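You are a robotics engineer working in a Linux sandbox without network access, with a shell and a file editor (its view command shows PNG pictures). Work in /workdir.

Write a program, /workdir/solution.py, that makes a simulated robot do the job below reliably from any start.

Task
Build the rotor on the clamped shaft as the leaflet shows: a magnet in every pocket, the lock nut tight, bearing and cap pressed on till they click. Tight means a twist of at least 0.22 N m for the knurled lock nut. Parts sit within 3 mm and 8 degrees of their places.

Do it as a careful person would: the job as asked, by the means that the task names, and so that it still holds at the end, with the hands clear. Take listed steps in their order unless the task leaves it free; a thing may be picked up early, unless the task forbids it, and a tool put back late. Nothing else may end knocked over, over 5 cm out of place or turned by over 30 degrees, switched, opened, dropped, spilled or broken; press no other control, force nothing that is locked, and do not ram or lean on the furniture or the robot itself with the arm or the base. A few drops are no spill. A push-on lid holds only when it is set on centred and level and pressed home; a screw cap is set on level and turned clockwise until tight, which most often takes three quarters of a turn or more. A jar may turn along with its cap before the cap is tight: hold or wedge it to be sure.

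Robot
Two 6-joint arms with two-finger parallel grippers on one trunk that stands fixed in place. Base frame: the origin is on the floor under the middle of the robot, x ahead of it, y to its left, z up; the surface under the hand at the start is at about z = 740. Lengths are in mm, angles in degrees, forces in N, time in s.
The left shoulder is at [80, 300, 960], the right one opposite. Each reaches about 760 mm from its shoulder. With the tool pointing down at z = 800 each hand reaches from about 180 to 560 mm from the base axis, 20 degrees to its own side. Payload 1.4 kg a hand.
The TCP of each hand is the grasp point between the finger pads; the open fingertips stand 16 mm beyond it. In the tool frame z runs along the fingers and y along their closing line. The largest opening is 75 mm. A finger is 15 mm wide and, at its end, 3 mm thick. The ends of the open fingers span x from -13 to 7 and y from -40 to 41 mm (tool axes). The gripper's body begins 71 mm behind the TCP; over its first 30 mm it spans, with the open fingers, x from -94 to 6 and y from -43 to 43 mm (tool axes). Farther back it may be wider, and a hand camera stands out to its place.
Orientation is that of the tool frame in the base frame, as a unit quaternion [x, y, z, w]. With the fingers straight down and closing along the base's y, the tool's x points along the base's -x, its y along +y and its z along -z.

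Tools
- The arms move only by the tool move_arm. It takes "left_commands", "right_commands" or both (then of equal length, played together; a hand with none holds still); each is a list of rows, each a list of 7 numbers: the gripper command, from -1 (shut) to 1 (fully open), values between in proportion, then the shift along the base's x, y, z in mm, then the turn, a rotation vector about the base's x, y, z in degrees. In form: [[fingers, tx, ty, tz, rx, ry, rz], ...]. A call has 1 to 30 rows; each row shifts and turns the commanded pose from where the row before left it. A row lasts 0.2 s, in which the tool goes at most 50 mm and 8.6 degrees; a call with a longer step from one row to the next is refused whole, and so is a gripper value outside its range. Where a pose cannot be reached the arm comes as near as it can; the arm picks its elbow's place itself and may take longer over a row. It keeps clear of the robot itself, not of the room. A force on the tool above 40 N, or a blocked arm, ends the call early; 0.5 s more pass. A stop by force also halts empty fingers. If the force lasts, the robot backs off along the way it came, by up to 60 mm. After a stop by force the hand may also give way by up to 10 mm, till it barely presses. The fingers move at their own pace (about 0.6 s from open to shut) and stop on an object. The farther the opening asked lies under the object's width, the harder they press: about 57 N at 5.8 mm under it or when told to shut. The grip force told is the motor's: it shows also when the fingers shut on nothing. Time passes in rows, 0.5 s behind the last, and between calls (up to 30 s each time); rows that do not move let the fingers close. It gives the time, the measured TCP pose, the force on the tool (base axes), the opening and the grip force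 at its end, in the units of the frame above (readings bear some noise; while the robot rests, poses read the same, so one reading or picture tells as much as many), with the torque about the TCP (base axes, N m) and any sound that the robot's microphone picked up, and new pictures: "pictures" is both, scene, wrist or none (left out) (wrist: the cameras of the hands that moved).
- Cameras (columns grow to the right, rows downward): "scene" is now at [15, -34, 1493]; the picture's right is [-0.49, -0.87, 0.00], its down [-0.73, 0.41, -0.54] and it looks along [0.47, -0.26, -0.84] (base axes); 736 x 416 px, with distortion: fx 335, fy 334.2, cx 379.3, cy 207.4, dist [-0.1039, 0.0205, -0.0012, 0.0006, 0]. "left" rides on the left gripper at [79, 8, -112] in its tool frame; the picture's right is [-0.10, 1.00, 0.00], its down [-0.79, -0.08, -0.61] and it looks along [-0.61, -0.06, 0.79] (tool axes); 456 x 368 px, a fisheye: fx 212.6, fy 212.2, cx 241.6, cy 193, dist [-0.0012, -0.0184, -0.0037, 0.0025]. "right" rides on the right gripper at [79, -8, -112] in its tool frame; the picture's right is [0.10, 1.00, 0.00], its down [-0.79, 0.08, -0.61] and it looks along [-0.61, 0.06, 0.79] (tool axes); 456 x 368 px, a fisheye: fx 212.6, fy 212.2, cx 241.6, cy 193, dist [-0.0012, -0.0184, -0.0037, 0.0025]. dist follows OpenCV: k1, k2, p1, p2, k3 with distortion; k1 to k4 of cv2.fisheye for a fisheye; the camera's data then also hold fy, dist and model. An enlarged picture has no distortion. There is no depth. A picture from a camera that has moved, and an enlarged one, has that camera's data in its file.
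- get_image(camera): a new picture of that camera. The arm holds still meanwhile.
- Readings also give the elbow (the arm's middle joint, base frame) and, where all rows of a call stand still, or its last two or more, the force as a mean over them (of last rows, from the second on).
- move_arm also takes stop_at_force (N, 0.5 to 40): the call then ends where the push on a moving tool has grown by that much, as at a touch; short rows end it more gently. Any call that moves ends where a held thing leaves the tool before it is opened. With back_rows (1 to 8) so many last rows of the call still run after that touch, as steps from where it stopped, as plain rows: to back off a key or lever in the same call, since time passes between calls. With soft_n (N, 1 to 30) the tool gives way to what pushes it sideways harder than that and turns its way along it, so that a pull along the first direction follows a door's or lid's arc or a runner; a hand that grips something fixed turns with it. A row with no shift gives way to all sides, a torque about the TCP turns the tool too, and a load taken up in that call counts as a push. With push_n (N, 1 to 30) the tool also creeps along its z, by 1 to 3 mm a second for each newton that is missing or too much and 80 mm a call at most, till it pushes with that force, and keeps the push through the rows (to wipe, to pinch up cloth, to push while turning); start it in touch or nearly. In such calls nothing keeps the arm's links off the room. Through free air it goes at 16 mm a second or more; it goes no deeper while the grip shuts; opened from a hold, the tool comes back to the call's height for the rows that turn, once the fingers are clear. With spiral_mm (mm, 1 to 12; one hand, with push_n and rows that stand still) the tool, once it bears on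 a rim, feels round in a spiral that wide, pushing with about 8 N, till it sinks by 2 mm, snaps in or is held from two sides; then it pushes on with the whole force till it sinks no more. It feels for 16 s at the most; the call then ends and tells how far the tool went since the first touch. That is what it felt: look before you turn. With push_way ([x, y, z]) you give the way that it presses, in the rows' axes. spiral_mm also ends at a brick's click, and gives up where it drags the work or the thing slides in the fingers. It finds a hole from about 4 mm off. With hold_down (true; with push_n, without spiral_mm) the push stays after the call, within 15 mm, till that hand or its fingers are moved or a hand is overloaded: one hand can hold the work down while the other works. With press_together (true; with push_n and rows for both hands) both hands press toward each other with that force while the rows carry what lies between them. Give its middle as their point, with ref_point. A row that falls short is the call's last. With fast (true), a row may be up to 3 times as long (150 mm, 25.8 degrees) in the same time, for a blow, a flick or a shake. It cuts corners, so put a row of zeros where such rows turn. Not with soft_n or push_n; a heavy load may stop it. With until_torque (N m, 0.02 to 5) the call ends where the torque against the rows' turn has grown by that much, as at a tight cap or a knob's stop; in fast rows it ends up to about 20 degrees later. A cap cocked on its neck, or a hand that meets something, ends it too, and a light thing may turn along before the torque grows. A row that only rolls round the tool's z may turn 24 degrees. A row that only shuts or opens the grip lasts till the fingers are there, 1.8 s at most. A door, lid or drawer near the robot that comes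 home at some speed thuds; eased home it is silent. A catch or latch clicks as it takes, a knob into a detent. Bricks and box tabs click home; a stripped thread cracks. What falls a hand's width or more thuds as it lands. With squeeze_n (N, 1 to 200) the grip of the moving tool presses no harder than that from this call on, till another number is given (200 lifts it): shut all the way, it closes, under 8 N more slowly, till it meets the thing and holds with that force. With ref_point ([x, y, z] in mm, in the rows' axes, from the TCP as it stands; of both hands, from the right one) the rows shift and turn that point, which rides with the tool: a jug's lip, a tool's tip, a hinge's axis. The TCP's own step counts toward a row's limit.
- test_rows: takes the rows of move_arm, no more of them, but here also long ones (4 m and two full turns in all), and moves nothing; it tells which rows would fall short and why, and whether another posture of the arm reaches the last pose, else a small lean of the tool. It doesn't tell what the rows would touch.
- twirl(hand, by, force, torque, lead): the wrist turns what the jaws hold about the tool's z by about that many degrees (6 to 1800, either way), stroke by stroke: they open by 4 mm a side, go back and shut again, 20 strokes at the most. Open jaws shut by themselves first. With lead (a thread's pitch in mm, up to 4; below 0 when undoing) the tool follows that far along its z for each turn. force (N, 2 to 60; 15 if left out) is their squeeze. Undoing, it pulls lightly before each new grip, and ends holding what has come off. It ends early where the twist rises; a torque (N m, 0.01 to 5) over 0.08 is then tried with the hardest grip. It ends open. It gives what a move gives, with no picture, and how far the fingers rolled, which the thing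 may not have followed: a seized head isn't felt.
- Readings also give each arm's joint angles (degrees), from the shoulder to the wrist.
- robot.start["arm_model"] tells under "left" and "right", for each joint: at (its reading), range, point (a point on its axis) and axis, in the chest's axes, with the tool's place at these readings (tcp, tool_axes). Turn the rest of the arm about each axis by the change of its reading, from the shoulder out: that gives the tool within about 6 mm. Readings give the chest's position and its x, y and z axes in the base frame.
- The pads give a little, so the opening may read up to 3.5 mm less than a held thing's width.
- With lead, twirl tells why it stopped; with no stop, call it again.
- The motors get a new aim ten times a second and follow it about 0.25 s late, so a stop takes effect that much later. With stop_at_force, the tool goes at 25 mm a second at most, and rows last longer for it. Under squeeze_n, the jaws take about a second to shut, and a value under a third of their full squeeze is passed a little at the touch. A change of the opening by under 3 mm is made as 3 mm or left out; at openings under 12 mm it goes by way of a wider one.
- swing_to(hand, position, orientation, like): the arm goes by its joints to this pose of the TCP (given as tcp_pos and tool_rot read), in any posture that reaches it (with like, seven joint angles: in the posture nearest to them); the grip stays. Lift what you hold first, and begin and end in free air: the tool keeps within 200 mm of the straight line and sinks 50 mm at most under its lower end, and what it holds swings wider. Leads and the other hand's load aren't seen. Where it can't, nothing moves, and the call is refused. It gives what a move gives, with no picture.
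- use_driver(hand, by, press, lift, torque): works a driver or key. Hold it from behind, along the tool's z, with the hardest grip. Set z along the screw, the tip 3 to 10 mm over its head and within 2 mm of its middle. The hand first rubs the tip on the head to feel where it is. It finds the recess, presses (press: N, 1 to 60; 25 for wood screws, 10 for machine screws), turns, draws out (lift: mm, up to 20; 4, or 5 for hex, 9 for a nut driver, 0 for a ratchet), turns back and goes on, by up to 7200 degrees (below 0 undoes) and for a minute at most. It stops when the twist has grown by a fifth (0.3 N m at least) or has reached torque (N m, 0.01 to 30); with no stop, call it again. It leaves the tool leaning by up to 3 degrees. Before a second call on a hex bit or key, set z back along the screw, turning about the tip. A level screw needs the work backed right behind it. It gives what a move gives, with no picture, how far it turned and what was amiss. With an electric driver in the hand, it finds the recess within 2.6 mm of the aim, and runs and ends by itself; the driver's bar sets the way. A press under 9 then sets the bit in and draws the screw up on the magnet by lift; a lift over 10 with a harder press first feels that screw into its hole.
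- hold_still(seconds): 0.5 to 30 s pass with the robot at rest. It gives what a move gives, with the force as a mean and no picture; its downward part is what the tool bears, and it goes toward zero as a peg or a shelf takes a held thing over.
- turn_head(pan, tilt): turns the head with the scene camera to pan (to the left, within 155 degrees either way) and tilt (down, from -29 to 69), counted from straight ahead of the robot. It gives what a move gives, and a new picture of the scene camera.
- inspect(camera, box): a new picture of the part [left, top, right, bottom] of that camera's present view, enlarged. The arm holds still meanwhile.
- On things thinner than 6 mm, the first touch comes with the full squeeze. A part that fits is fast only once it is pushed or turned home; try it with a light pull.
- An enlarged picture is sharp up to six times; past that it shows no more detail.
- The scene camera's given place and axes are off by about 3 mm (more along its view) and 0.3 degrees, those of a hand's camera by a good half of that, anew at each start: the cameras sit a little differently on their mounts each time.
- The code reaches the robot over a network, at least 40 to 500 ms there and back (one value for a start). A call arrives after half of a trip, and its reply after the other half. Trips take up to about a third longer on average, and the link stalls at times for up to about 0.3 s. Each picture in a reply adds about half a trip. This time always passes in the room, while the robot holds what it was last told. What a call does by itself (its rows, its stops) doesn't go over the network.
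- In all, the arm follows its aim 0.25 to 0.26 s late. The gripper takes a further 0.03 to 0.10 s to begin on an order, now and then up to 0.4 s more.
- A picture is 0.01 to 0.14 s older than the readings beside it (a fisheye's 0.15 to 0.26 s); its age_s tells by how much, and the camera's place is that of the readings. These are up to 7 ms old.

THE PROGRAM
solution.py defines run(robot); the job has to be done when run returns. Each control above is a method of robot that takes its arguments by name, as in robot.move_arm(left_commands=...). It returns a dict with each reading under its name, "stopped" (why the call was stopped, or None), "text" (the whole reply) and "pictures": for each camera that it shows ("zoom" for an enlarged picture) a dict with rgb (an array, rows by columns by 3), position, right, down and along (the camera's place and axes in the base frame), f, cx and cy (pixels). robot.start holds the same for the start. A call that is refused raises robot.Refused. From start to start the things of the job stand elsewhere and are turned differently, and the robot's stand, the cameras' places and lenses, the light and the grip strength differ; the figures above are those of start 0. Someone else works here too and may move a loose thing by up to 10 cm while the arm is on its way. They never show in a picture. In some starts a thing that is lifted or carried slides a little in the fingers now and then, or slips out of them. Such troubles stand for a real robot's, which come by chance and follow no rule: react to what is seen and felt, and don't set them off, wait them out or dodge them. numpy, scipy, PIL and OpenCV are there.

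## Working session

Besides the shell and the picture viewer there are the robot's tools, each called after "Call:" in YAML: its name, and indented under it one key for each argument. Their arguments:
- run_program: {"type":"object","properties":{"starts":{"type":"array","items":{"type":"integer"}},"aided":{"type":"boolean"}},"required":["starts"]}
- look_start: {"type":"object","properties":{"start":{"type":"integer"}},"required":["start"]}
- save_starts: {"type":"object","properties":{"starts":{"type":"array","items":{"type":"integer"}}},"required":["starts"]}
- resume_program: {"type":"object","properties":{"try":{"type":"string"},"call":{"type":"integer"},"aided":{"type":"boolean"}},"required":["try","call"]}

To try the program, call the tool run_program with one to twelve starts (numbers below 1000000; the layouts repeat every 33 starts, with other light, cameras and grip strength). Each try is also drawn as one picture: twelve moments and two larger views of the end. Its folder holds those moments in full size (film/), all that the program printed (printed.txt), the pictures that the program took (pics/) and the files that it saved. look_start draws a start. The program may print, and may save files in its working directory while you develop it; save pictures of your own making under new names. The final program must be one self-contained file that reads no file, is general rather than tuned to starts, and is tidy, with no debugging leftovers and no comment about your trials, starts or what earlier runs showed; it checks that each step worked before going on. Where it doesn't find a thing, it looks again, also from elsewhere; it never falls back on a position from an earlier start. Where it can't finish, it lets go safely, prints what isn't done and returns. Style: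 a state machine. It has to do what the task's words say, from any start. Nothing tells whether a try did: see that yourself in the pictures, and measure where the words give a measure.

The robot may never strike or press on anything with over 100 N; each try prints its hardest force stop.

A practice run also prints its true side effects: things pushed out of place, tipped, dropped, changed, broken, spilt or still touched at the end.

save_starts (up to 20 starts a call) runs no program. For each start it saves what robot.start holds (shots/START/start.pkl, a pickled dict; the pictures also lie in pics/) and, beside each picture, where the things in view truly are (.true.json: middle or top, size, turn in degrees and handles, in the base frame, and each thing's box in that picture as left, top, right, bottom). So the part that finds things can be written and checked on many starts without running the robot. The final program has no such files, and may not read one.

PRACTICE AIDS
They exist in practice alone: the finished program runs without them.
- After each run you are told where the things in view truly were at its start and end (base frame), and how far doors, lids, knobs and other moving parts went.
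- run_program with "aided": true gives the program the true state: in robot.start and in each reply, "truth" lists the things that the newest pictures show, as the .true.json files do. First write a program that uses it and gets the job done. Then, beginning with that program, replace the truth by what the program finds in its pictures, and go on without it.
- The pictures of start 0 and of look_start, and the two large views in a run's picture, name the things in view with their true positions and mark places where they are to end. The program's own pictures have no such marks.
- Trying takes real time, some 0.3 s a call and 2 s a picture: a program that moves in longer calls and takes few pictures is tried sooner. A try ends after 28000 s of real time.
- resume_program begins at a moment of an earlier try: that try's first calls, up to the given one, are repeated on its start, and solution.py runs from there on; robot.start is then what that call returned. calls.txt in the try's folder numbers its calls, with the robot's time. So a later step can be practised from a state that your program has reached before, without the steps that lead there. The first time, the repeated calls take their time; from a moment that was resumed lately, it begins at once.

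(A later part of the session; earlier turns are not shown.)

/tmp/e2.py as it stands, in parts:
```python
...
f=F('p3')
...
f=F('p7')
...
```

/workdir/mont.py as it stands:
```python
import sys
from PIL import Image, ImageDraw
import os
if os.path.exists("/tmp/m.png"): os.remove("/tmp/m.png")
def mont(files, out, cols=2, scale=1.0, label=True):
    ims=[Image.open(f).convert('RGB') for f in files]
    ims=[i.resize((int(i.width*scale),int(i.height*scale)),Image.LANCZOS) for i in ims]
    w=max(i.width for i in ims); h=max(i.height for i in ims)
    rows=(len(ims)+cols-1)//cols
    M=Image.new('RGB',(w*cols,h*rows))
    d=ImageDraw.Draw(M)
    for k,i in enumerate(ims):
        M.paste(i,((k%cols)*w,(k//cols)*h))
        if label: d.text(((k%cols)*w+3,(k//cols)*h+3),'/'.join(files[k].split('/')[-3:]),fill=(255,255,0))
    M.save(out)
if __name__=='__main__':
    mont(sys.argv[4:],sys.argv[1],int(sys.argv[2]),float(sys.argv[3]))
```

Call:
run_program:
  starts: [120,121,122,123,124,125,126,127]

```text
start 120: the program ran to its end; ended at 1802 s after 893 calls; force stops 0; side effects: none; picture: runs/077_start120/film.png
truly, at the start (base frame, mm): balance disc middle [602.0, -213.0, 759.0], turned -80.0 degrees; rotor core middle [252.0, -282.0, 753.0], turned 8.0 degrees; magnet block middle [322.0, 257.0, 759.0], turned -66.0 degrees; magnet block middle [341.0, 215.0, 759.0], turned -66.0 degrees; magnet block middle [359.0, 173.0, 759.0], turned -66.0 degrees; magnet block middle [378.0, 131.0, 759.0], turned -66.0 degrees; magnet block middle [373.0, 279.0, 759.0], turned -66.0 degrees; magnet block middle [391.0, 237.0, 759.0], turned -66.0 degrees; balance disc middle [618.0, -307.0, 759.0], turned -80.0 degrees; rotor core middle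 [513.0, -243.0, 758.0], turned 131.0 degrees; magnet block middle [410.0, 195.0, 759.0], turned -66.0 degrees; magnet block middle [428.0, 153.0, 759.0], turned -66.0 degrees; magnet block middle [423.0, 302.0, 759.0], turned -66.0 degrees; magnet block middle [441.0, 259.0, 759.0], turned -66.0 degrees; magnet block middle [460.0, 217.0, 759.0], turned -66.0 degrees; magnet block middle [478.0, 175.0, 759.0], turned -66.0 degrees
truly, at the end (base frame, mm): balance disc middle [455.0, -30.0, 786.0], turned -82.0 degrees; rotor core middle [455.0, -30.0, 802.0], turned -93.0 degrees; magnet block middle [465.0, -50.0, 827.0], turned -151.0 degrees; magnet block middle [443.0, -49.0, 802.0], turned -33.0 degrees; magnet block middle [477.0, -30.0, 827.0], turned -90.0 degrees; magnet block middle [477.0, -31.0, 802.0], turned -93.0 degrees; magnet block middle [466.0, -11.0, 827.0], turned -30.0 degrees; magnet block middle [467.0, -12.0, 802.0], turned -33.0 degrees; balance disc middle [455.0, -30.0, 843.0], turned -98.0 degrees; rotor core middle [455.0, -30.0, 828.0], turned -91.0 degrees; magnet block middle [443.0, -49.0, 827.0], turned -30.0 degrees; magnet block middle [465.0, -50.0, 802.0], turned 27.0 degrees; magnet block middle [432.0, -30.0, 827.0], turned -89.0 degrees; magnet block middle [444.0, -11.0, 827.0], turned -149.0 degrees; magnet block middle [445.0, -10.0, 802.0], turned -153.0 degrees; magnet block middle [433.0, -29.0, 802.0], turned -93.0 degrees
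The rotor is built.

start 121: the program ran to its end; ended at 1859 s after 984 calls; force stops 0; side effects: none; picture: runs/077_start121/film.png
truly, at the start (base frame, mm): balance disc middle [520.0, -99.0, 759.0], turned -90.0 degrees; rotor core middle [242.0, -183.0, 753.0], turned 39.0 degrees; magnet block middle [393.0, 328.0, 759.0], turned -112.0 degrees; magnet block middle [376.0, 285.0, 759.0], turned -112.0 degrees; magnet block middle [359.0, 243.0, 759.0], turned -112.0 degrees; magnet block middle [342.0, 200.0, 759.0], turned -112.0 degrees; magnet block middle [444.0, 307.0, 759.0], turned -112.0 degrees; magnet block middle [427.0, 264.0, 759.0], turned -112.0 degrees; balance disc middle [520.0, -194.0, 759.0], turned -90.0 degrees; rotor core middle [618.0, -161.0, 753.0], turned 11.0 degrees; magnet block middle [410.0, 222.0, 759.0], turned -112.0 degrees; magnet block middle [393.0, 179.0, 759.0], turned -112.0 degrees; magnet block middle [495.0, 286.0, 759.0], turned -112.0 degrees; magnet block middle [478.0, 244.0, 759.0], turned -112.0 degrees; magnet block middle [461.0, 201.0, 759.0], turned -112.0 degrees; magnet block middle [444.0, 159.0, 759.0], turned -112.0 degrees
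truly, at the end (base frame, mm): balance disc middle [455.0, 71.0, 843.0], turned -61.0 degrees; rotor core middle [455.0, 70.0, 802.0], turned -91.0 degrees; magnet block middle [433.0, 70.0, 827.0], turned -91.0 degrees; magnet block middle [443.0, 51.0, 802.0], turned 149.0 degrees; magnet block middle [444.0, 90.0, 802.0], turned -151.0 degrees; magnet block middle [465.0, 50.0, 802.0], turned -151.0 degrees; magnet block middle [444.0, 51.0, 827.0], turned 149.0 degrees; magnet block middle [466.0, 89.0, 802.0], turned -31.0 degrees; balance disc middle [455.0, 70.0, 786.0], turned -71.0 degrees; rotor core middle [455.0, 70.0, 828.0], turned -91.0 degrees; magnet block middle [477.0, 70.0, 827.0], turned -90.0 degrees; magnet block middle [466.0, 51.0, 827.0], turned -150.0 degrees; magnet block middle [467.0, 89.0, 827.0], turned -31.0 degrees; magnet block middle [432.0, 70.0, 802.0], turned -91.0 degrees; magnet block middle [444.0, 90.0, 827.0], turned -151.0 degrees; magnet block middle [477.0, 70.0, 802.0], turned -91.0 degrees
The rotor is built.

start 122: the program ran to its end; ended at 1862 s after 938 calls; force stops 0; side effects: none; picture: runs/077_start122/film.png
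truly, at the start (base frame, mm): balance disc middle [521.0, -236.0, 759.0], turned -90.0 degrees; rotor core middle [536.0, -5.0, 753.0], turned -44.0 degrees; magnet block middle [458.0, 266.0, 759.0], turned -121.0 degrees; magnet block middle [434.0, 227.0, 759.0], turned -121.0 degrees; magnet block middle [411.0, 188.0, 759.0], turned -121.0 degrees; magnet block middle [387.0, 148.0, 759.0], turned -121.0 degrees; magnet block middle [505.0, 238.0, 759.0], turned -121.0 degrees; magnet block middle [481.0, 198.0, 759.0], turned -121.0 degrees; balance disc middle [521.0, -331.0, 759.0], turned -90.0 degrees; rotor core middle [605.0, -106.0, 753.0], turned 96.0 degrees; magnet block middle [458.0, 159.0, 759.0], turned -121.0 degrees; magnet block middle [434.0, 120.0, 759.0], turned -121.0 degrees; magnet block middle [552.0, 209.0, 759.0], turned -121.0 degrees; magnet block middle [528.0, 170.0, 759.0], turned -121.0 degrees; magnet block middle [505.0, 130.0, 759.0], turned -121.0 degrees; magnet block middle [481.0, 91.0, 759.0], turned -121.0 degrees
truly, at the end (base frame, mm): balance disc middle [455.0, -30.0, 786.0], turned -52.0 degrees; rotor core middle [455.0, -30.0, 802.0], turned -93.0 degrees; magnet block middle [444.0, -49.0, 827.0], turned 149.0 degrees; magnet block middle [477.0, -30.0, 827.0], turned -91.0 degrees; magnet block middle [477.0, -31.0, 802.0], turned -93.0 degrees; magnet block middle [466.0, -50.0, 827.0], turned -150.0 degrees; magnet block middle [467.0, -11.0, 802.0], turned 147.0 degrees; balance disc middle [454.0, -30.0, 843.0], turned -33.0 degrees; rotor core middle [455.0, -30.0, 828.0], turned -90.0 degrees; magnet block middle [443.0, -49.0, 802.0], turned 146.0 degrees; magnet block middle [466.0, -11.0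, 827.0], turned 149.0 degrees; magnet block middle [433.0, -29.0, 827.0], turned -91.0 degrees; magnet block middle [444.0, -10.0, 827.0], turned -151.0 degrees; magnet block middle [433.0, -29.0, 802.0], turned -92.0 degrees; knurled lock nut middle [455.0, -30.0, 852.0], turned -71.0 degrees; red-sealed bearing middle [455.0, -30.0, 866.0], turned -19.0 degrees
The rotor is built.

start 123: the program ran to its end; ended at 1498 s after 890 calls; force stops 0; side effects: none; picture: runs/077_start123/film.png
truly, at the start (base frame, mm): balance disc middle [531.0, -133.0, 759.0], turned -92.0 degrees; rotor core middle [328.0, -48.0, 753.0], turned 71.0 degrees; magnet block middle [432.0, 281.0, 759.0], turned -62.0 degrees; magnet block middle [454.0, 240.0, 759.0], turned -62.0 degrees; magnet block middle [476.0, 200.0, 759.0], turned -62.0 degrees; magnet block middle [497.0, 159.0, 759.0], turned -62.0 degrees; magnet block middle [480.0, 307.0, 759.0], turned -62.0 degrees; magnet block middle [502.0, 266.0, 759.0], turned -62.0 degrees; balance disc middle [528.0, -228.0, 759.0], turned -92.0 degrees; rotor core middle [281.0, -336.0, 753.0], turned 66.0 degrees; magnet block middle [524.0, 226.0, 759.0], turned -62.0 degrees; magnet block middle [546.0, 185.0, 759.0], turned -62.0 degrees; magnet block middle [529.0, 333.0, 759.0], turned -62.0 degrees; magnet block middle [551.0, 292.0, 759.0], turned -62.0 degrees; magnet block middle [572.0, 252.0, 759.0], turned -62.0 degrees; magnet block middle [594.0, 211.0, 759.0], turned -62.0 degrees
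truly, at the end (base frame, mm): balance disc middle [455.0, 70.0, 786.0], turned -94.0 degrees; rotor core middle [455.0, 70.0, 802.0], turned -94.0 degrees; magnet block middle [467.0, 89.0, 802.0], turned -33.0 degrees; magnet block middle [465.0, 50.0, 802.0], turned -153.0 degrees; magnet block middle [445.0, 91.0, 802.0], turned -153.0 degrees; magnet block middle [443.0, 51.0, 827.0], turned 149.0 degrees; magnet block middle [444.0, 89.0, 828.0], turned -151.0 degrees; balance disc middle [454.0, 70.0, 843.0], turned -23.0 degrees; rotor core middle [455.0, 70.0, 828.0], turned -90.0 degrees; magnet block middle [443.0, 51.0, 802.0], turned 147.0 degrees; magnet block middle [477.0, 69.0, 802.0], turned -93.0 degrees; magnet block middle [432.0, 71.0, 802.0], turned -94.0 degrees; magnet block middle [466.0, 89.0, 827.0], turned -31.0 degrees; magnet block middle [432.0, 70.0, 828.0], turned -90.0 degrees; knurled lock nut middle [455.0, 70.0, 852.0], turned -43.0 degrees; red-sealed bearing middle [455.0, 70.0, 866.0], turned 169.0 degrees
The rotor is built.

start 124: the program ran to its end; ended at 2121 s after 1048 calls; force stops 0; side effects: none; picture: runs/077_start124/film.png
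truly, at the start (base frame, mm): balance disc middle [603.0, -166.0, 759.0], turned -91.0 degrees; rotor core middle [543.0, -344.0, 758.0], turned 164.0 degrees; magnet block middle [398.0, 269.0, 759.0], turned -88.0 degrees; magnet block middle [400.0, 223.0, 759.0], turned -88.0 degrees; magnet block middle [401.0, 177.0, 759.0], turned -88.0 degrees; magnet block middle [403.0, 131.0, 759.0], turned -88.0 degrees; magnet block middle [453.0, 271.0, 759.0], turned -88.0 degrees; magnet block middle [455.0, 225.0, 759.0], turned -88.0 degrees; balance disc middle [601.0, -261.0, 759.0], turned -91.0 degrees; rotor core middle [620.0, -14.0, 753.0], turned -94.0 degrees; magnet block middle [456.0, 179.0, 759.0], turned -88.0 degrees; magnet block middle [458.0, 133.0, 759.0], turned -88.0 degrees; magnet block middle [508.0, 273.0, 759.0], turned -88.0 degrees; magnet block middle [510.0, 227.0, 759.0], turned -88.0 degrees; magnet block middle [511.0, 181.0, 759.0], turned -88.0 degrees; magnet block middle [513.0, 135.0, 759.0], turned -88.0 degrees
truly, at the end (base frame, mm): balance disc middle [505.0, 21.0, 843.0], turned -61.0 degrees; rotor core middle [505.0, 20.0, 802.0], turned -93.0 degrees; magnet block middle [483.0, 21.0, 802.0], turned -93.0 degrees; magnet block middle [495.0, 40.0, 802.0], turned -152.0 degrees; magnet block middle [515.0, 0.0, 802.0], turned -152.0 degrees; magnet block middle [515.0, 0.0, 827.0], turned -155.0 degrees; magnet block middle [518.0, 38.0, 827.0], turned -34.0 degrees; magnet block middle [527.0, 19.0, 802.0], turned -93.0 degrees; balance disc middle [505.0, 20.0, 786.0], turned -35.0 degrees; rotor core middle [505.0, 20.0, 828.0], turned -95.0 degrees; magnet block middle [492.0, 2.0, 827.0], turned -34.0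 degrees; magnet block middle [517.0, 38.0, 802.0], turned -33.0 degrees; magnet block middle [527.0, 18.0, 827.0], turned -95.0 degrees; magnet block middle [482.0, 22.0, 827.0], turned -94.0 degrees; knurled lock nut middle [505.0, 20.0, 852.0], turned 76.0 degrees; red-sealed bearing middle [505.0, 20.0, 866.0], turned 21.0 degrees
The rotor is built.

start 125: the program ran to its end; ended at 1957 s after 1000 calls; force stops 0; side effects: none; picture: runs/077_start125/film.png
truly, at the start (base frame, mm): balance disc middle [521.0, -267.0, 759.0], turned -90.0 degrees; rotor core middle [507.0, 100.0, 753.0], turned 91.0 degrees; magnet block middle [311.0, 230.0, 759.0], turned -92.0 degrees; magnet block middle [309.0, 184.0, 759.0], turned -92.0 degrees; magnet block middle [308.0, 138.0, 759.0], turned -92.0 degrees; magnet block middle [306.0, 92.0, 759.0], turned -92.0 degrees; magnet block middle [366.0, 228.0, 759.0], turned -92.0 degrees; magnet block middle [364.0, 182.0, 759.0], turned -92.0 degrees; balance disc middle [521.0, -362.0, 759.0], turned -90.0 degrees; rotor core middle [534.0, -583.0, 753.0], turned 132.0 degrees; magnet block middle [363.0, 136.0, 759.0], turned -92.0 degrees; magnet block middle [361.0, 90.0, 759.0], turned -92.0 degrees; magnet block middle [421.0, 226.0, 759.0], turned -92.0 degrees; magnet block middle [419.0, 180.0, 759.0], turned -92.0 degrees; magnet block middle [418.0, 134.0, 759.0], turned -92.0 degrees; magnet block middle [416.0, 88.0, 759.0], turned -92.0 degrees
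truly, at the end (base frame, mm): balance disc middle [455.0, -80.0, 843.0], turned 171.0 degrees; rotor core middle [455.0, -80.0, 828.0], turned -89.0 degrees; magnet block middle [466.0, -60.0, 827.0], turned -29.0 degrees; magnet block middle [466.0, -99.0, 827.0], turned -149.0 degrees; magnet block middle [444.0, -61.0, 802.0], turned 30.0 degrees; magnet block middle [477.0, -80.0, 802.0], turned -89.0 degrees; magnet block middle [433.0, -80.0, 827.0], turned -90.0 degrees; magnet block middle [444.0, -100.0, 827.0], turned -29.0 degrees; balance disc middle [455.0, -80.0, 786.0], turned -61.0 degrees; rotor core middle [455.0, -80.0, 802.0], turned -90.0 degrees; magnet block middle [466.0, -61.0, 802.0], turned -30.0 degrees; magnet block middle [466.0, -99.0, 802.0], turned -150.0 degrees; magnet block middle [433.0, -80.0, 802.0], turned -91.0 degrees; magnet block middle [444.0, -61.0, 827.0], turned -149.0 degrees; magnet block middle [444.0, -100.0, 802.0], turned -29.0 degrees; magnet block middle [477.0, -79.0, 827.0], turned -90.0 degrees
The rotor is built.

start 126: the program ran to its end; ended at 1958 s after 1011 calls; force stops 0; side effects: none; picture: runs/077_start126/film.png
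truly, at the start (base frame, mm): balance disc middle [521.0, -217.0, 759.0], turned -90.0 degrees; rotor core middle [554.0, -27.0, 753.0], turned -61.0 degrees; magnet block middle [393.0, 243.0, 759.0], turned -74.0 degrees; magnet block middle [406.0, 199.0, 759.0], turned -74.0 degrees; magnet block middle [418.0, 155.0, 759.0], turned -74.0 degrees; magnet block middle [431.0, 111.0, 759.0], turned -74.0 degrees; magnet block middle [446.0, 259.0, 759.0], turned -74.0 degrees; magnet block middle [458.0, 215.0, 759.0], turned -74.0 degrees; balance disc middle [521.0, -312.0, 759.0], turned -90.0 degrees; rotor core middle [436.0, -515.0, 753.0], turned -89.0 degrees; magnet block middle [471.0, 170.0, 759.0], turned -74.0 degrees; magnet block middle [484.0, 126.0, 759.0], turned -74.0 degrees; magnet block middle [498.0, 274.0, 759.0], turned -74.0 degrees; magnet block middle [511.0, 230.0, 759.0], turned -74.0 degrees; magnet block middle [524.0, 186.0, 759.0], turned -74.0 degrees; magnet block middle [537.0, 141.0, 759.0], turned -74.0 degrees
truly, at the end (base frame, mm): balance disc middle [455.0, -29.0, 843.0], turned -10.0 degrees; rotor core middle [455.0, -30.0, 802.0], turned -90.0 degrees; magnet block middle [466.0, -49.0, 802.0], turned 29.0 degrees; magnet block middle [432.0, -30.0, 827.0], turned -90.0 degrees; magnet block middle [477.0, -31.0, 827.0], turned -92.0 degrees; magnet block middle [466.0, -11.0, 802.0], turned -31.0 degrees; magnet block middle [443.0, -49.0, 827.0], turned -30.0 degrees; magnet block middle [477.0, -30.0, 802.0], turned -90.0 degrees; balance disc middle [455.0, -30.0, 786.0], turned -60.0 degrees; rotor core middle [455.0, -30.0, 828.0], turned -92.0 degrees; magnet block middle [466.0, -11.0, 827.0], turned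 -30.0 degrees; magnet block middle [444.0, -49.0, 802.0], turned -31.0 degrees; magnet block middle [444.0, -11.0, 802.0], turned -151.0 degrees; magnet block middle [465.0, -50.0, 827.0], turned -151.0 degrees; magnet block middle [444.0, -11.0, 827.0], turned -151.0 degrees; knurled lock nut middle [455.0, -30.0, 852.0], turned -81.0 degrees
The rotor is built.

start 127: the program ran to its end; ended at 2292 s after 1190 calls; force stops 0; side effects: none; picture: runs/077_start127/film.png
truly, at the start (base frame, mm): balance disc middle [573.0, -94.0, 759.0], turned -91.0 degrees; rotor core middle [295.0, -156.0, 753.0], turned 15.0 degrees; magnet block middle [337.0, 320.0, 759.0], turned -73.0 degrees; magnet block middle [350.0, 276.0, 759.0], turned -73.0 degrees; magnet block middle [363.0, 232.0, 759.0], turned -73.0 degrees; magnet block middle [376.0, 188.0, 759.0], turned -73.0 degrees; magnet block middle [389.0, 336.0, 759.0], turned -73.0 degrees; magnet block middle [402.0, 291.0, 759.0], turned -73.0 degrees; balance disc middle [572.0, -189.0, 759.0], turned -91.0 degrees; rotor core middle [384.0, 77.0, 753.0], turned -94.0 degrees; magnet block middle [416.0, 247.0, 759.0], turned -73.0 degrees; magnet block middle [429.0, 203.0, 759.0], turned -73.0 degrees; magnet block middle [442.0, 351.0, 759.0], turned -73.0 degrees; magnet block middle [455.0, 307.0, 759.0], turned -73.0 degrees; magnet block middle [468.0, 263.0, 759.0], turned -73.0 degrees; magnet block middle [481.0, 219.0, 759.0], turned -73.0 degrees
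truly, at the end (base frame, mm): balance disc middle [504.0, 70.0, 843.0], turned 178.0 degrees; rotor core middle [505.0, 70.0, 802.0], turned -90.0 degrees; magnet block middle [483.0, 70.0, 802.0], turned -90.0 degrees; magnet block middle [483.0, 70.0, 827.0], turned -91.0 degrees; magnet block middle [527.0, 69.0, 827.0], turned -92.0 degrees; magnet block middle [494.0, 51.0, 802.0], turned -29.0 degrees; magnet block middle [517.0, 89.0, 827.0], turned -31.0 degrees; magnet block middle [517.0, 89.0, 802.0], turned -31.0 degrees; balance disc middle [505.0, 70.0, 786.0], turned -30.0 degrees; rotor core middle [505.0, 70.0, 828.0], turned -92.0 degrees; magnet block middle [493.0, 51.0, 827.0], turned -31.0 degrees; magnet block middle [527.0, 70.0, 802.0], turned -91.0 degrees; magnet block middle [494.0, 89.0, 802.0], turned -151.0 degrees; magnet block middle [494.0, 90.0, 827.0], turned -151.0 degrees; magnet block middle [516.0, 50.0, 802.0], turned -150.0 degrees; knurled lock nut middle [505.0, 70.0, 852.0], turned -2.0 degrees
Not done: bearing, cap (no bearing is to be seen and reached)
```

```bash
cd /workdir; ls runs/077_start127 | head; wc -l runs/077_start127/calls.txt; sed -n 45,110p runs/077_start127/calls.txt | cut -c1-170
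```

```text
calls.txt
film
film.png
pics
printed.txt
solution.py
1190 runs/077_start127/calls.txt
45 91.3 s inspect
46 93.6 s move_arm
47 93.8 s inspect
48 101.0 s move_arm
49 102.1 s move_arm
50 133.0 s move_arm
51 139.7 s move_arm
52 140.8 s move_arm
53 141.0 s inspect
54 142.2 s move_arm
55 143.3 s move_arm
56 144.6 s move_arm
57 144.8 s inspect
58 146.2 s move_arm
59 147.5 s move_arm
60 149.2 s move_arm
61 151.1 s move_arm
62 153.1 s move_arm
63 153.2 s inspect
64 156.9 s move_arm
65 158.0 s move_arm
66 158.2 s inspect
67 158.5 s inspect
68 159.7 s move_arm
69 160.8 s move_arm
70 161.9 s move_arm
71 163.0 s move_arm
72 164.7 s move_arm
73 166.0 s move_arm
74 167.1 s move_arm
75 168.0 s move_arm
76 169.7 s move_arm
77 170.5 s move_arm
78 171.4 s move_arm
79 173.1 s move_arm
80 174.0 s move_arm
81 174.8 s move_arm
82 176.5 s move_arm
83 177.7 s move_arm
84 178.6 s move_arm
85 179.5 s move_arm
86 181.3 s move_arm
87 182.2 s move_arm
88 183.1 s move_arm
89 184.8 s move_arm
90 185.7 s move_arm
91 186.5 s move_arm
92 187.4 s move_arm
93 189.3 s move_arm
94 192.2 s move_arm
95 193.1 s move_arm
96 194.0 s move_arm
97 195.5 s move_arm
98 196.9 s move_arm
99 198.4 s move_arm
100 198.6 s inspect
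101 199.0 s inspect
102 200.4 s move_arm
103 217.3 s move_arm
104 217.5 s inspect
105 219.4 s move_arm
106 220.9 s move_arm
107 222.5 s move_arm
108 223.9 s move_arm
109 224.9 s move_arm
110 231.2 s move_arm
```

View /workdir/runs/077_start127/film.png

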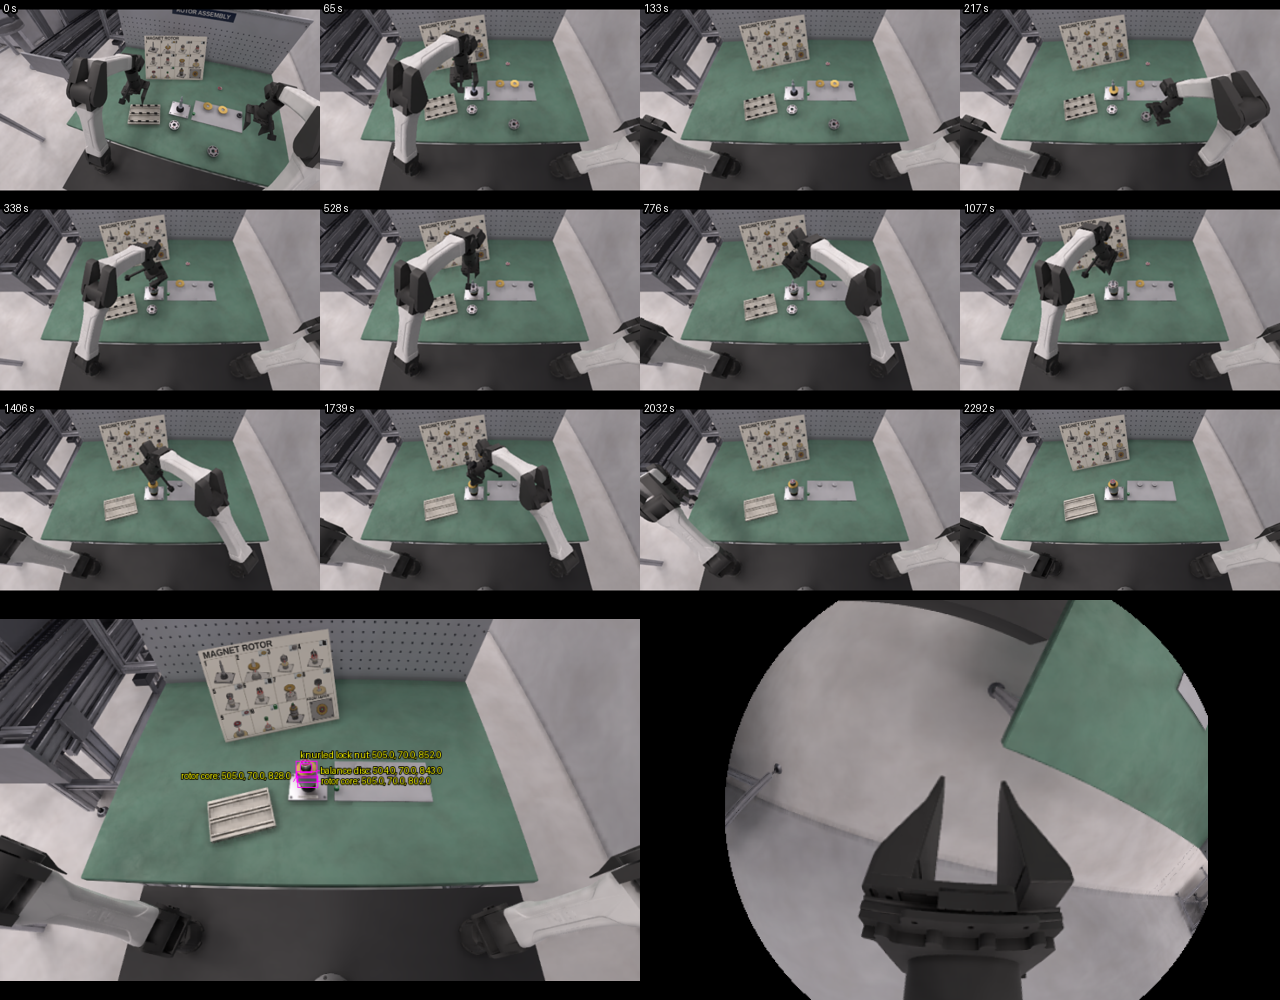

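```bash
cd /workdir; awk '$2>1560' runs/077_start127/calls.txt | awk '{printf "%s:%s:%s  ", $1,$2,substr($4,1,4)} END{print ""}' | cut -c1-4500; ls runs/077_start127/pics | grep png | tail -90 | tr '\n' ' '
```

```text
809:1560.2:move  810:1565.5:move  811:1566.4:move  812:1567.5:move  813:1573.0:move  814:1574.1:move  815:1575.2:move  816:1576.3:move  817:1581.5:move  818:1582.4:move  819:1583.5:move  820:1589.2:move  821:1590.3:move  822:1591.4:move  823:1593.0:move  824:1598.1:move  825:1599.0:move  826:1600.2:move  827:1605.9:move  828:1607.0:move  829:1608.2:move  830:1609.7:move  831:1614.8:move  832:1615.9:move  833:1617.0:move  834:1622.6:move  835:1623.7:move  836:1624.8:move  837:1626.4:move  838:1631.5:move  839:1632.5:move  840:1633.5:move  841:1639.0:move  842:1640.1:move  843:1641.2:move  844:1642.2:move  845:1647.5:move  846:1648.5:move  847:1650.0:move  848:1655.6:move  849:1656.7:move  850:1657.8:move  851:1659.0:move  852:1664.1:move  853:1665.0:move  854:1666.1:move  855:1671.7:move  856:1672.8:move  857:1673.9:move  858:1675.0:move  859:1680.1:move  860:1681.0:move  861:1682.1:move  862:1687.7:move  863:1689.0:move  864:1690.1:move  865:1691.7:move  866:1698.8:move  867:1699.7:move  868:1700.8:move  869:1706.2:move  870:1707.3:move  871:1708.4:move  872:1709.5:move  873:1714.7:move  874:1715.6:move  875:1716.7:move  876:1722.2:move  877:1723.3:move  878:1724.4:move  879:1726.0:move  880:1732.5:move  881:1733.4:move  882:1734.5:move  883:1739.5:move  884:1740.6:move  885:1741.7:move  886:1743.3:move  887:1744.6:move  888:1746.1:move  889:1747.6:move  890:1749.2:move  891:1750.6:move  892:1752.1:move  893:1753.6:move  894:1755.1:move  895:1756.6:move  896:1758.1:move  897:1759.6:move  898:1761.1:move  899:1762.6:move  900:1764.1:move  901:1765.5:move  902:1767.1:move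  903:1768.6:move  904:1770.1:move  905:1771.5:move  906:1772.8:move  907:1774.1:move  908:1775.4:move  909:1776.7:move  910:1778.0:move  911:1779.3:move  912:1780.6:move  913:1781.9:move  914:1783.2:move  915:1784.5:move  916:1785.8:move  917:1787.1:move  918:1788.4:move  919:1789.7:move  920:1791.0:move  921:1792.3:move  922:1793.5:move  923:1794.9:move  924:1795.8:move  925:1796.8:move  926:1802.3:move  927:1803.3:move  928:1804.4:move  929:1805.5:move  930:1806.6:move  931:1807.5:move  932:1808.5:move  933:1809.7:move  934:1810.8:move  935:1811.9:move  936:1813.5:move  937:1814.7:move  938:1816.2:move  939:1817.7:move  940:1819.2:move  941:1820.7:move  942:1822.2:move  943:1823.7:move  944:1825.2:move  945:1826.6:move  946:1827.5:move  947:1828.6:move  948:1830.1:move  949:1831.4:move  950:1831.6:insp  951:1832.0:insp  952:1833.2:move  953:1856.6:move  954:1860.9:move  955:1861.0:insp  956:1862.3:move  957:1863.4:move  958:1864.5:move  959:1865.9:move  960:1867.2:move  961:1872.2:move  962:1873.9:move  963:1874.2:insp  964:1877.6:move  965:1880.1:move  966:1883.9:move  967:1884.2:insp  968:1885.5:move  969:1886.8:move  970:1888.1:move  971:1888.3:insp  972:1890.0:move  973:1891.1:move  974:1892.2:move  975:1893.3:move  976:1895.0:move  977:1897.1:move  978:1897.3:insp  979:1901.8:move  980:1902.8:move  981:1903.0:insp  982:1903.4:insp  983:1903.8:insp  984:1905.0:move  985:1906.1:move  986:1907.2:move  987:1908.5:move  988:1909.6:move  989:1910.5:move  990:1911.4:move  991:1912.3:move  992:1914.2:move  993:1915.0:move  994:1916.5:move  995:1917.5:move  996:1918.4:move  997:1919.3:move  998:1921.2:move  999:1922.0:move  1000:1923.0:move  1001:1923.9:move  1002:1925.8:move  1003:1926.7:move  1004:1927.5:move  1005:1929.2:move  1006:1930.1:move  1007:1931.0:move  1008:1931.9:move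  1009:1933.8:move  1010:1934.7:move  1011:1935.6:move  1012:1937.2:move  1013:1939.5:move  1014:1941.6:move  1015:1943.7:move  1016:1945.8:move  1017:1947.9:move  1018:1950.5:move  1019:1951.4:move  1020:1952.9:move  1021:1954.0:move  1022:1955.3:move  1023:1956.2:move  1024:1957.7:move  1025:1958.8:move  1026:1960.0:move  1027:1961.0:move  1028:1962.5:move  1029:1963.6:move  1030:1964.7:move  1031:1965.8:move  1032:1967.1:move  1033:1968.0:move  1034:1968.9:move  1035:1969.8:move  1036:1970.8:move  1037:1971.9:move  1038:1972.8:move  1039:1973.7:move  1040:1974.8:move  1041:1975.9:move  1042:1977.0:move  1043:1977.8:move  1044:1978.7:move  1045:1979.8:move  1046:1980.8:move  1047:1982.1:move  1048:1983.4:move  1049:1984.3:move  1050:1985.2:move  1051:1986.5:move  1052:1987.8:move  1053:1989.1:move  1054:1990.1:move  1055:1996.8:move  1056:1998.3:move  1057:1998.5:insp  1058:1998.8:insp  1059:1999.1:insp  1060:1999.4:insp  1061:1999.7:insp  1062:2000.1:insp  1063:2000.4:insp  1064:2000.7:insp  1065:2001.0:insp  1066:2001.7:insp  1067:2009.2:move  1068:2010.1:move  1069:2010.3
320_zoom.png 323_zoom.png 324_zoom.png 342_zoom.png 349_zoom.png 354_zoom.png 361_zoom.png 364_zoom.png 365_zoom.png 383_zoom.png 390_zoom.png 395_zoom.png 401_zoom.png 404_zoom.png 405_zoom.png 423_zoom.png 427_zoom.png 431_zoom.png 437_zoom.png 440_zoom.png 442_zoom.png 443_zoom.png 454_zoom.png 455_zoom.png 459_zoom.png 464_zoom.png 471_zoom.png 474_zoom.png 475_zoom.png 492_zoom.png 497_zoom.png 502_zoom.png 508_zoom.png 511_zoom.png 512_zoom.png 529_zoom.png 534_zoom.png 539_zoom.png 545_zoom.png 548_zoom.png 549_zoom.png 566_zoom.png 571_zoom.png 576_zoom.png 582_zoom.png 585_zoom.png 586_zoom.png 603_zoom.png 608_zoom.png 613_zoom.png 619_zoom.png 622_zoom.png 623_zoom.png 640_zoom.png 645_zoom.png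 650_zoom.png 656_zoom.png 659_zoom.png 660_zoom.png 677_zoom.png 683_zoom.png 689_zoom.png 701_zoom.png 702_zoom.png 703_zoom.png 704_zoom.png 705_zoom.png 706_zoom.png 707_zoom.png 708_zoom.png 709_zoom.png 710_zoom.png 711_zoom.png 712_zoom.png 715_zoom.png 718_zoom.png 722_zoom.png 726_zoom.png 732_zoom.png 736_zoom.png 737_zoom.png 738_zoom.png 759_zoom.png 760_zoom.png 765_zoom.png 770_zoom.png 776_zoom.png 779_zoom.png 780_zoom.png 781_zoom.png 
```

```bash
cd /workdir; grep -n "def " src/p7_job.py; sed -n '/def press_on/,/def finish/p' src/p7_job.py
```

```text
15:    def __init__(self, robot):
26:    def step(self, state):
38:    def kind(self):
42:    def plate(self):
47:    def come_over(self, arm, tool):
55:    def withdraw(self):
58:    def rise(self, height):
70:    def clear_view(self):
76:    def part_pose(self):
80:    def tool_for(self, pose):
83:    def holding(self):
88:    def start(self):
110:    def lacking(self):
116:    def vacant(self, point, room):
119:    def forget(self, thing):
125:    def first_stock(self):
139:    def sight_tray(self):
148:    def take_stock(self):
160:    def hunt(self):
177:    def rotor_leads(self):
184:    def follow_lead(self):
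207:    def look_from_two_sides(self, points, radius, distances=(100, 140, 180)):
215:    def in_channel(self, shots, point):
226:    def may_lie(self, kind, pose):
234:    def admit(self, thing):
247:    def look_behind(self):
261:    def end_hunt(self):
280:    def recover(self):
303:    def give_up(self):
317:    def planner(self, kind):
320:    def due(self):
324:    def choose(self):
342:    def reach_out(self):
355:    def draw_near(self):
374:    def sight_thing(self, thing, reach, rise, least):
391:    def approach(self):
407:    def pick(self):
442:    def carry(self):
463:    def measure_held(self):
485:    def let_go(self, opening):
490:    def set_down(self, pose):
503:    def put_down(self):
521:    def height(self):
525:    def tool_at(self, height, aside=(0.0, 0.0), turn=0.0):
529:    def sight_plate(self):
538:    def sight_seated(self, place, sigma, reach=4.0):
548:    def line_up(self):
560:    def work_past(self, step):
580:    def slide_on(self):
599:    def sweep(self, arm, kind, height, leans):
603:            def tool(facing, sink=0.0, lean=lean):
617:    def centre_disc(self):
631:    def check_seat(self):
643:    def sight_pocket(self):
659:    def insert_magnet(self):
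675:    def release_magnet(self, pocket):
686:    def feel_into(self, pocket, entry):
688:        def corner():
708:    def check_pocket(self):
728:    def tap_magnet(self):
739:    def complete(self, place):
747:    def place_done(self):
752:    def start_nut(self):
764:    def regain_nut(self):
772:    def grip_nut(self):
785:    def run_down(self):
796:    def tighten(self):
811:    def press_on(self):
832:    def finish(self):
836:def run(robot):
847:def note(*items, **things):
    def press_on(self):
        """Sets the bearing or the cap on its seat and presses harder and harder till it clicks."""
        arm, seat = self.arm, self.move.place.stack
        step = SEAT if self.kind is BEARING else TIP
        self.line_up()
        arm.descend(self.tool_at(0), (TIP + 8, step + 4, step + 2))
        self.work_past(step)
        clicked = False
        for force in range(4, 37, 4):
            clicked = "heard" in arm.press(self.tool_at(seat), pos(self.held), -force * UP, rest=1)
            note("press", force, inv(self.base) @ self.part_pose(), arm.force, arm.reply.get("heard"))
            if clicked or arm.force[2] > 32:
                break
        arm.move(self.tool_at(seat - 2), speed=60.0)
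        note("eased", inv(self.base) @ self.part_pose(), arm.force)
        if not clicked:
            raise Setback("the %s did not click" % self.kind.name)
        self.resume = self.check_seat
        self.let_go(self.kind.opening)
        return self.check_seat

    def finish(self):
```

```bash
cd /workdir; ls runs/077_start127/pics | grep png | sort -n | awk -F_ '$1>=950 && $1<=1075' | tr '\n' ' '; sed -n 275,302p src/p7_job.py; sed -n 440,642p src/p7_job.py; cd runs/077_start127/pics; python /workdir/mont.py /workdir/pics/m1.png 5 0.6 955_zoom.png 963_zoom.png 967_zoom.png 971_zoom.png 978_zoom.png 981_zoom.png 982_zoom.png 983_zoom.png
```

```text
1003_zoom.png 1004_zoom.png 1008_zoom.png 1016_zoom.png 1020_zoom.png 1024_zoom.png 1031_zoom.png 1034_zoom.png 1035_zoom.png 1036_zoom.png         self.lost_at = None
        return self.choose

    # ---- states: setbacks

    def recover(self):
        """Frees the hand. It goes on with a part that it still holds; else the bench is looked over again."""
        arm = self.arm
        if arm is not None:
            if self.held is not None and not self.holding():
                self.lost_at, self.held, arm.load = self.kind.middle(self.part_pose()), None, 0.0
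                self.gaps.append(np.r_[self.lost_at[:2], TABLE + 8])
            arm.relax()
            if self.holding() and self.move.tries < 6:
                self.move.tries += 1
                if self.move.seated_grip is not None:
                    self.bench.misses.append(self.bench.seat_of(self.move.place) @ self.move.seated_grip)
                self.rise(TIP + 30)
                return self.carry
            if arm.jaws == 0 and arm.width > 1:
                self.let_go(min(arm.width + 8, 75))
            self.rise(TIP + 12)
            self.withdraw()
        if self.resume is not None:
            return self.resume
        self.clear_view()
        return self.take_stock if self.ready else self.start

        return self.carry

    def carry(self):
        """Checks the grip that was really got, and settles where the part goes with it."""
        move, kind, bench = self.move, self.kind, self.bench
        if not self.holding():
            raise Setback("the %s is not in the hand" % kind.name)
        if move.thing.fallen:
            return self.put_down
        self.measure_held()
        if not move.relay and move.tries < (2 if kind is MAGNET else 3):
            options = [(bench.placing_cost(self.arm, place, rot_z(turn) @ inv(self.held))
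                        + 4 * (place is not move.place), place, turn)
                       for place in self.due() for turn in range(0, 360, kind.symmetry)]
            cost, place, turn = min(options, key=lambda option: option[0])
            note("carry", cost, place.pocket, turn)
            if np.isfinite(cost):
                move.place, self.held = place, self.held @ rot_z(-turn)
                move.seated_grip = inv(self.held)
                return {MAGNET: self.insert_magnet, NUT: self.start_nut, BEARING: self.press_on,
                        CAP: self.press_on}.get(kind, self.slide_on)
        return self.put_down

    def measure_held(self):
        arm, kind = self.arm, self.kind
        shot = arm.look_at(apply(self.part_pose(), [0, 0, kind.height / 2]), kind.radius + 13)
        guess = shot.tool @ self.held
        edges = magnet_edges(shot.eye(guess), held=True) if kind is MAGNET else kind.edges(shot.eye(guess))
        _, shifted = search(shot, edges, guess, 7 * shot.scale(pos(guess)), 2.5)[0]
        ray = unit(pos(guess) - pos(shot.pose))
        starts = [guess] + [shift(*farther * ray) @ shifted for farther in (-4, 0, 4)]
        matches = [refit(shot, kind, pose, [3, 3, 3, 2, 2, 2], guess, edges) for pose in starts]
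        if kind is not MAGNET and max(match.share for match in matches) < 0.8:
            for angle in (-14, -7, 7, 14):
                tilted = turned(guess, kind.middle(guess), angle * shot.tool[:3, 1])
                _, pose = slide_fallen(shot, kind, tilted, 6)
                matches.append(refit(shot, kind, pose, [3, 3, 3, 3, 3, 2], tilted))
                matches[-1].share -= 0.1
        match = max(matches, key=lambda match: match.share - 0.015 * np.linalg.norm(pos(match.pose) - pos(guess)))
        note("held", match.share, inv(guess) @ match.pose, shot=shot, edges=edges, match=match)
        if not self.holding():
            raise Setback("the %s is not in the hand" % kind.name)
        if match.share > 0.6:
            self.held = inv(shot.tool) @ match.pose

    def let_go(self, opening):
        self.held, self.arm.load = None, 0.0
        self.arm.relax()
        self.arm.set_jaws(opening)

    def set_down(self, pose):
        """Sets the held part down and lifts the hand off it. Gives the part's pose."""
        arm, tool = self.arm, self.tool_for(pose)
        self.come_over(arm, raised(tool, HOVER))
        arm.descend(tool, (24, 12, 5))
        arm.move(raised(tool, -5), speed=15.0)
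        pose = self.part_pose()
        note("down", pose, self.kind.corners(pose)[:, 2].min())
        self.let_go(max(self.kind.opening, arm.width + RESCUE_PLAY))
        arm.lift(30)
        self.withdraw()
        return pose

    def put_down(self):
        """Sets the part on the bench, for the other hand or for another grip."""
        thing, kind, grip = self.move.thing, self.kind, inv(self.held)
        if thing.fallen:
            _, pose = Rescue(self.bench, self.arms, thing).rest_for(self.arm, grip)
        else:
            pose = self.planner(kind).stop_for(self.arm, grip, self.move.place)
        if pose is None:
            raise Setback("there is no room to put the %s down" % kind.name)
        thing.pose = kind.grounded(kind.squared(self.set_down(pose), 40))
        thing.relays, thing.slot = thing.relays + 1, None
        self.bench.things.append(thing)
        if thing.relays > 6:
            raise Setback("no grip takes the %s to its place" % kind.name)
        return self.choose

    # ---- states: building

    def height(self):
        """The height of the held part's underside over the bench."""
        return self.part_pose()[2, 3] - self.base[2, 3]

    def tool_at(self, height, aside=(0.0, 0.0), turn=0.0):
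        """The tool's pose that has the held part on the shaft's axis at this height."""
        return self.tool_for(shift(*aside, height) @ self.base @ rot_z(turn))

    def sight_plate(self):
        """Sets base, the plate's pose as the working arm sees it from where it is."""
        shot = self.arm.look_at(apply(self.plate, [0, 0, 10]), 85)
        edges = plate_edges(None)
        _, pose = search(shot, edges, self.plate, 6 * shot.scale(pos(self.plate)), 1.5)[0]
        match = fit(shot, edges, pose, [3, 3, 2, 0.3, 0.3, 1], (5, 4, 3, 2, 2), self.plate)
        note("plate", match.share, inv(self.plate) @ match.pose, shot=shot, edges=edges, match=match)
        self.base = upright(pos(match.pose), yaw_of(match.pose)) if match.share > 0.35 else self.plate

    def sight_seated(self, place, sigma, reach=4.0):
        """Fits the part that should be in this place. Gives the match and the place's pose."""
        kind, seat = place.kind, raised(self.base, place.stack)
        shot = self.arm.look_at(apply(seat, [0, 0, kind.height]), kind.radius + 8)
        edges = kind.edges(shot.eye(seat))
        _, pose = search(shot, edges, seat, reach * shot.scale(pos(seat)), 2.0)[0]
        match = refit(shot, kind, pose, sigma, seat, edges)
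        note("seated", kind.name, match.share, inv(seat) @ match.pose, shot=shot, edges=edges, match=match)
        return match, seat

    def line_up(self):
        """Hovers the held part over the shaft, and finds the axis at the rotor's top."""
        self.base = self.plate
        self.come_over(self.arm, self.tool_at(TIP + 14))
        self.arm.steer(self.tool_at(TIP + 12))
        self.measure_held()
        self.sight_plate()
        if self.top is not None:
            match, seat = self.sight_seated(self.top, [2, 2, 0.05, 0.05, 0.05, 1])
            if match.share > 0.3:
                self.base = shift(*(pos(match.pose) - pos(seat))[:2]) @ self.base

    def work_past(self, step):
        """Lowers the held part past a step of the shaft. Where it rests on the step, it is rubbed to and fro."""
        arm = self.arm
        arm.move(self.tool_at(step - 5), speed=15.0)
        way = heading(pos(self.base) - pos(self.part_pose()))
        note("touch", step, inv(self.base) @ self.part_pose(), arm.force)
        for stroke in range(8):
            along = rot_z(way + 205 * stroke)[:3, 0]
            for reach in (6, 9, 12, 15):
                if step - 2.5 <= self.height() < step - 1.6:
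                    arm.move(self.tool_at(step - 8), speed=15.0)
                if self.height() < step - 2.5:
                    return
                arm.move(self.tool_at(step - 4.5, reach * along[:2], reach * (-1) ** stroke / 2), speed=20.0)
                note("rub", stroke, reach, inv(self.base) @ self.part_pose(), arm.force)
                if (pos(self.part_pose()) - pos(self.base)) @ along > 2.5:
                    break
        if self.height() >= step - 2.5:
            raise Setback("the %s does not go onto the shaft" % self.kind.name)

    def slide_on(self):
        """Lowers a disc or a core over the shaft, as far as the hand can follow it."""
        arm, kind, seat = self.arm, self.kind, self.move.place.stack
        self.line_up()
        arm.descend(self.tool_at(0), (TIP + 6, 130, 118, 110))
        note("over", inv(self.base) @ self.part_pose())
        if seat > SHOULDER - 8:
            arm.move(self.tool_at(seat - 2), speed=15.0)
            self.resume = self.centre_disc
            self.let_go(kind.opening)
            return self.centre_disc
        self.work_past(SHOULDER)
        lowest = TIP - 74 / -self.tool_at(0)[2, 2] - kind.grip - 7.5
        arm.move(self.tool_at(SHOULDER - 10), self.tool_at(lowest - 3 if lowest > seat + 3 else seat - 8), speed=25.0)
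        note("low", inv(self.base) @ self.part_pose())
        self.resume = self.check_seat
        self.let_go(kind.opening)
        return self.check_seat

    def sweep(self, arm, kind, height, leans):
        """The widest run of facings, falling, in which the arm can hold a part on the shaft: a function and the run."""
        best = None
        for lean in leans:
            def tool(facing, sink=0.0, lean=lean):
                return upright(pos(self.base) + (height - sink) * UP) @ grip_pose(kind, facing, lean)

            facings = arm.radial(pos(self.base)) + np.arange(90, -91, -5)
            free = "".join("-+"[min(arm.margin(raised(tool(facing), h)) for h in (0, 25)) > 3] for facing in facings)
            run = max(free.split("-"), key=len)
            spare = max(0, len(run) - 25) // 2
            run = facings[free.index(run) + spare:][:min(len(run), 25)]
            if best is None or len(run) > len(best[1]):
                best = tool, run
        if len(best[1]) < 5:
            raise Setback("the hand cannot turn about the shaft")
        return best

    def centre_disc(self):
        """Closes the jaws round the top disc and the core under it, which draws the disc off the shaft's shoulder."""
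        arm, facing, self.resume = self.arm, yaw_of(self.arm.pose()) + 180, self.check_seat
        self.rise(SHOULDER + 25)
        tool, facings = self.sweep(arm, DISC, self.move.place.stack - 3.5, (15, 25, 35, 45))
        tool = tool(max(facings[1:-1], key=lambda other: abs(np.sin(np.radians(other - facing)))))
        arm.set_jaws(72)
        self.come_over(arm, raised(tool, HOVER))
        arm.descend(tool, (22, 8, 0))
        arm.set_jaws(0)
        note("squeeze", arm.width)
        self.let_go(72)
        return self.check_seat

    def check_seat(self):
        """Looks whether the part has come to lie in its place."""
        place = self.move.place
        self.rise(np.clip(self.arm.pose()[2, 3] - TABLE + 14, 122, TIP + 40))
        self.sight_plate()
        match, seat = self.sight_seated(place, [0.5, 0.5, 4, 1, 1, 2], 7.0)
        least = {DISC: 0.33, CORE: 0.45}.get(place.kind)
        if least and (match.share < least or abs(match.pose[2, 3] - seat[2, 3]) > 3.2):
            self.resume, self.lost_at = None, pos(seat)
            raise Setback("the %s does not lie in its place" % place.kind.name)
        return self.place_done
Traceback (most recent call last):
  File "/workdir/mont.py", line 17, in <module>
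    mont(sys.argv[4:],sys.argv[1],int(sys.argv[2]),float(sys.argv[3]))
    ~~~~^^^^^^^^^^^^^^^^^^^^^^^^^^^^^^^^^^^^^^^^^^^^^^^^^^^^^^^^^^^^^^
  File "/workdir/mont.py", line 6, in mont
    ims=[Image.open(f).convert('RGB') for f in files]
         ~~~~~~~~~~^^^
FileNotFoundError: [Errno 2] No such file or directory: '955_zoom.png'
```

View /workdir/pics/m1.png

```text
The path /workdir/pics/m1.png does not exist. Please provide a valid path.
```

```bash
cd /workdir/runs/077_start127/pics; python - <<'E'
import re,os,json
calls=[l.split() for l in open('../calls.txt')]
pics=sorted([f for f in os.listdir('.') if f.endswith('.png')],key=lambda s:int(s.split('_')[0]))
print(len(pics),pics[-75:])
print(open(pics[-60].replace('.png','.json')).read()[:600])
E
```

```text
241 ['736_zoom.png', '737_zoom.png', '738_zoom.png', '759_zoom.png', '760_zoom.png', '765_zoom.png', '770_zoom.png', '776_zoom.png', '779_zoom.png', '780_zoom.png', '781_zoom.png', '1003_zoom.png', '1004_zoom.png', '1008_zoom.png', '1016_zoom.png', '1020_zoom.png', '1024_zoom.png', '1031_zoom.png', '1034_zoom.png', '1035_zoom.png', '1036_zoom.png', '1111_zoom.png', '1112_zoom.png', '1113_zoom.png', '1114_zoom.png', '1115_zoom.png', '1116_zoom.png', '1117_zoom.png', '1118_zoom.png', '1119_zoom.png', '1120_zoom.png', '1123_zoom.png', '1126_zoom.png', '1129_zoom.png', '1133_zoom.png', '1136_zoom.png', '1139_zoom.png', '1142_zoom.png', '1145_zoom.png', '1149_zoom.png', '1152_zoom.png', '1155_zoom.png', '1158_zoom.png', '1161_zoom.png', '1164_zoom.png', '1167_zoom.png', '1170_zoom.png', '1175_zoom.png', '1176_zoom.png', '1177_zoom.png', '1178_zoom.png', '1179_zoom.png', '1180_zoom.png', '1181_zoom.png', '1182_zoom.png', '1183_zoom.png', '1184_zoom.png', '1188_zoom.png', '1191_zoom.png', '1194_zoom.png', '1197_zoom.png',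 '1200_zoom.png', '1203_zoom.png', '1206_zoom.png', '1209_zoom.png', '1213_zoom.png', '1216_zoom.png', '1219_zoom.png', '1222_zoom.png', '1225_zoom.png', '1228_zoom.png', '1231_zoom.png', '1235_zoom.png', '1238_zoom.png', '1241_zoom.png']
{"position": [601.7, -222.9, 823.4], "right": [-0.4121, 0.8977, -0.1555], "down": [-0.0586, 0.1441, 0.9878], "along": [0.9093, 0.4163, -0.0067], "f": 937.7, "cx": 237.3, "cy": 639.2, "age_s": 0.217}
```

```bash
cd /workdir/runs/077_start127/pics; python /workdir/mont.py /workdir/pics/m1.png 4 0.75 1008_zoom.png 1016_zoom.png 1020_zoom.png 1024_zoom.png 1031_zoom.png 1034_zoom.png 1035_zoom.png 1036_zoom.png; python /workdir/mont.py /workdir/pics/m2.png 3 0.6 1111_zoom.png 1112_zoom.png 1113_zoom.png 1114_zoom.png 1115_zoom.png 1116_zoom.png 1117_zoom.png 1118_zoom.png 1119_zoom.png 1120_zoom.png 1184_zoom.png
```

```text
(no output)
```

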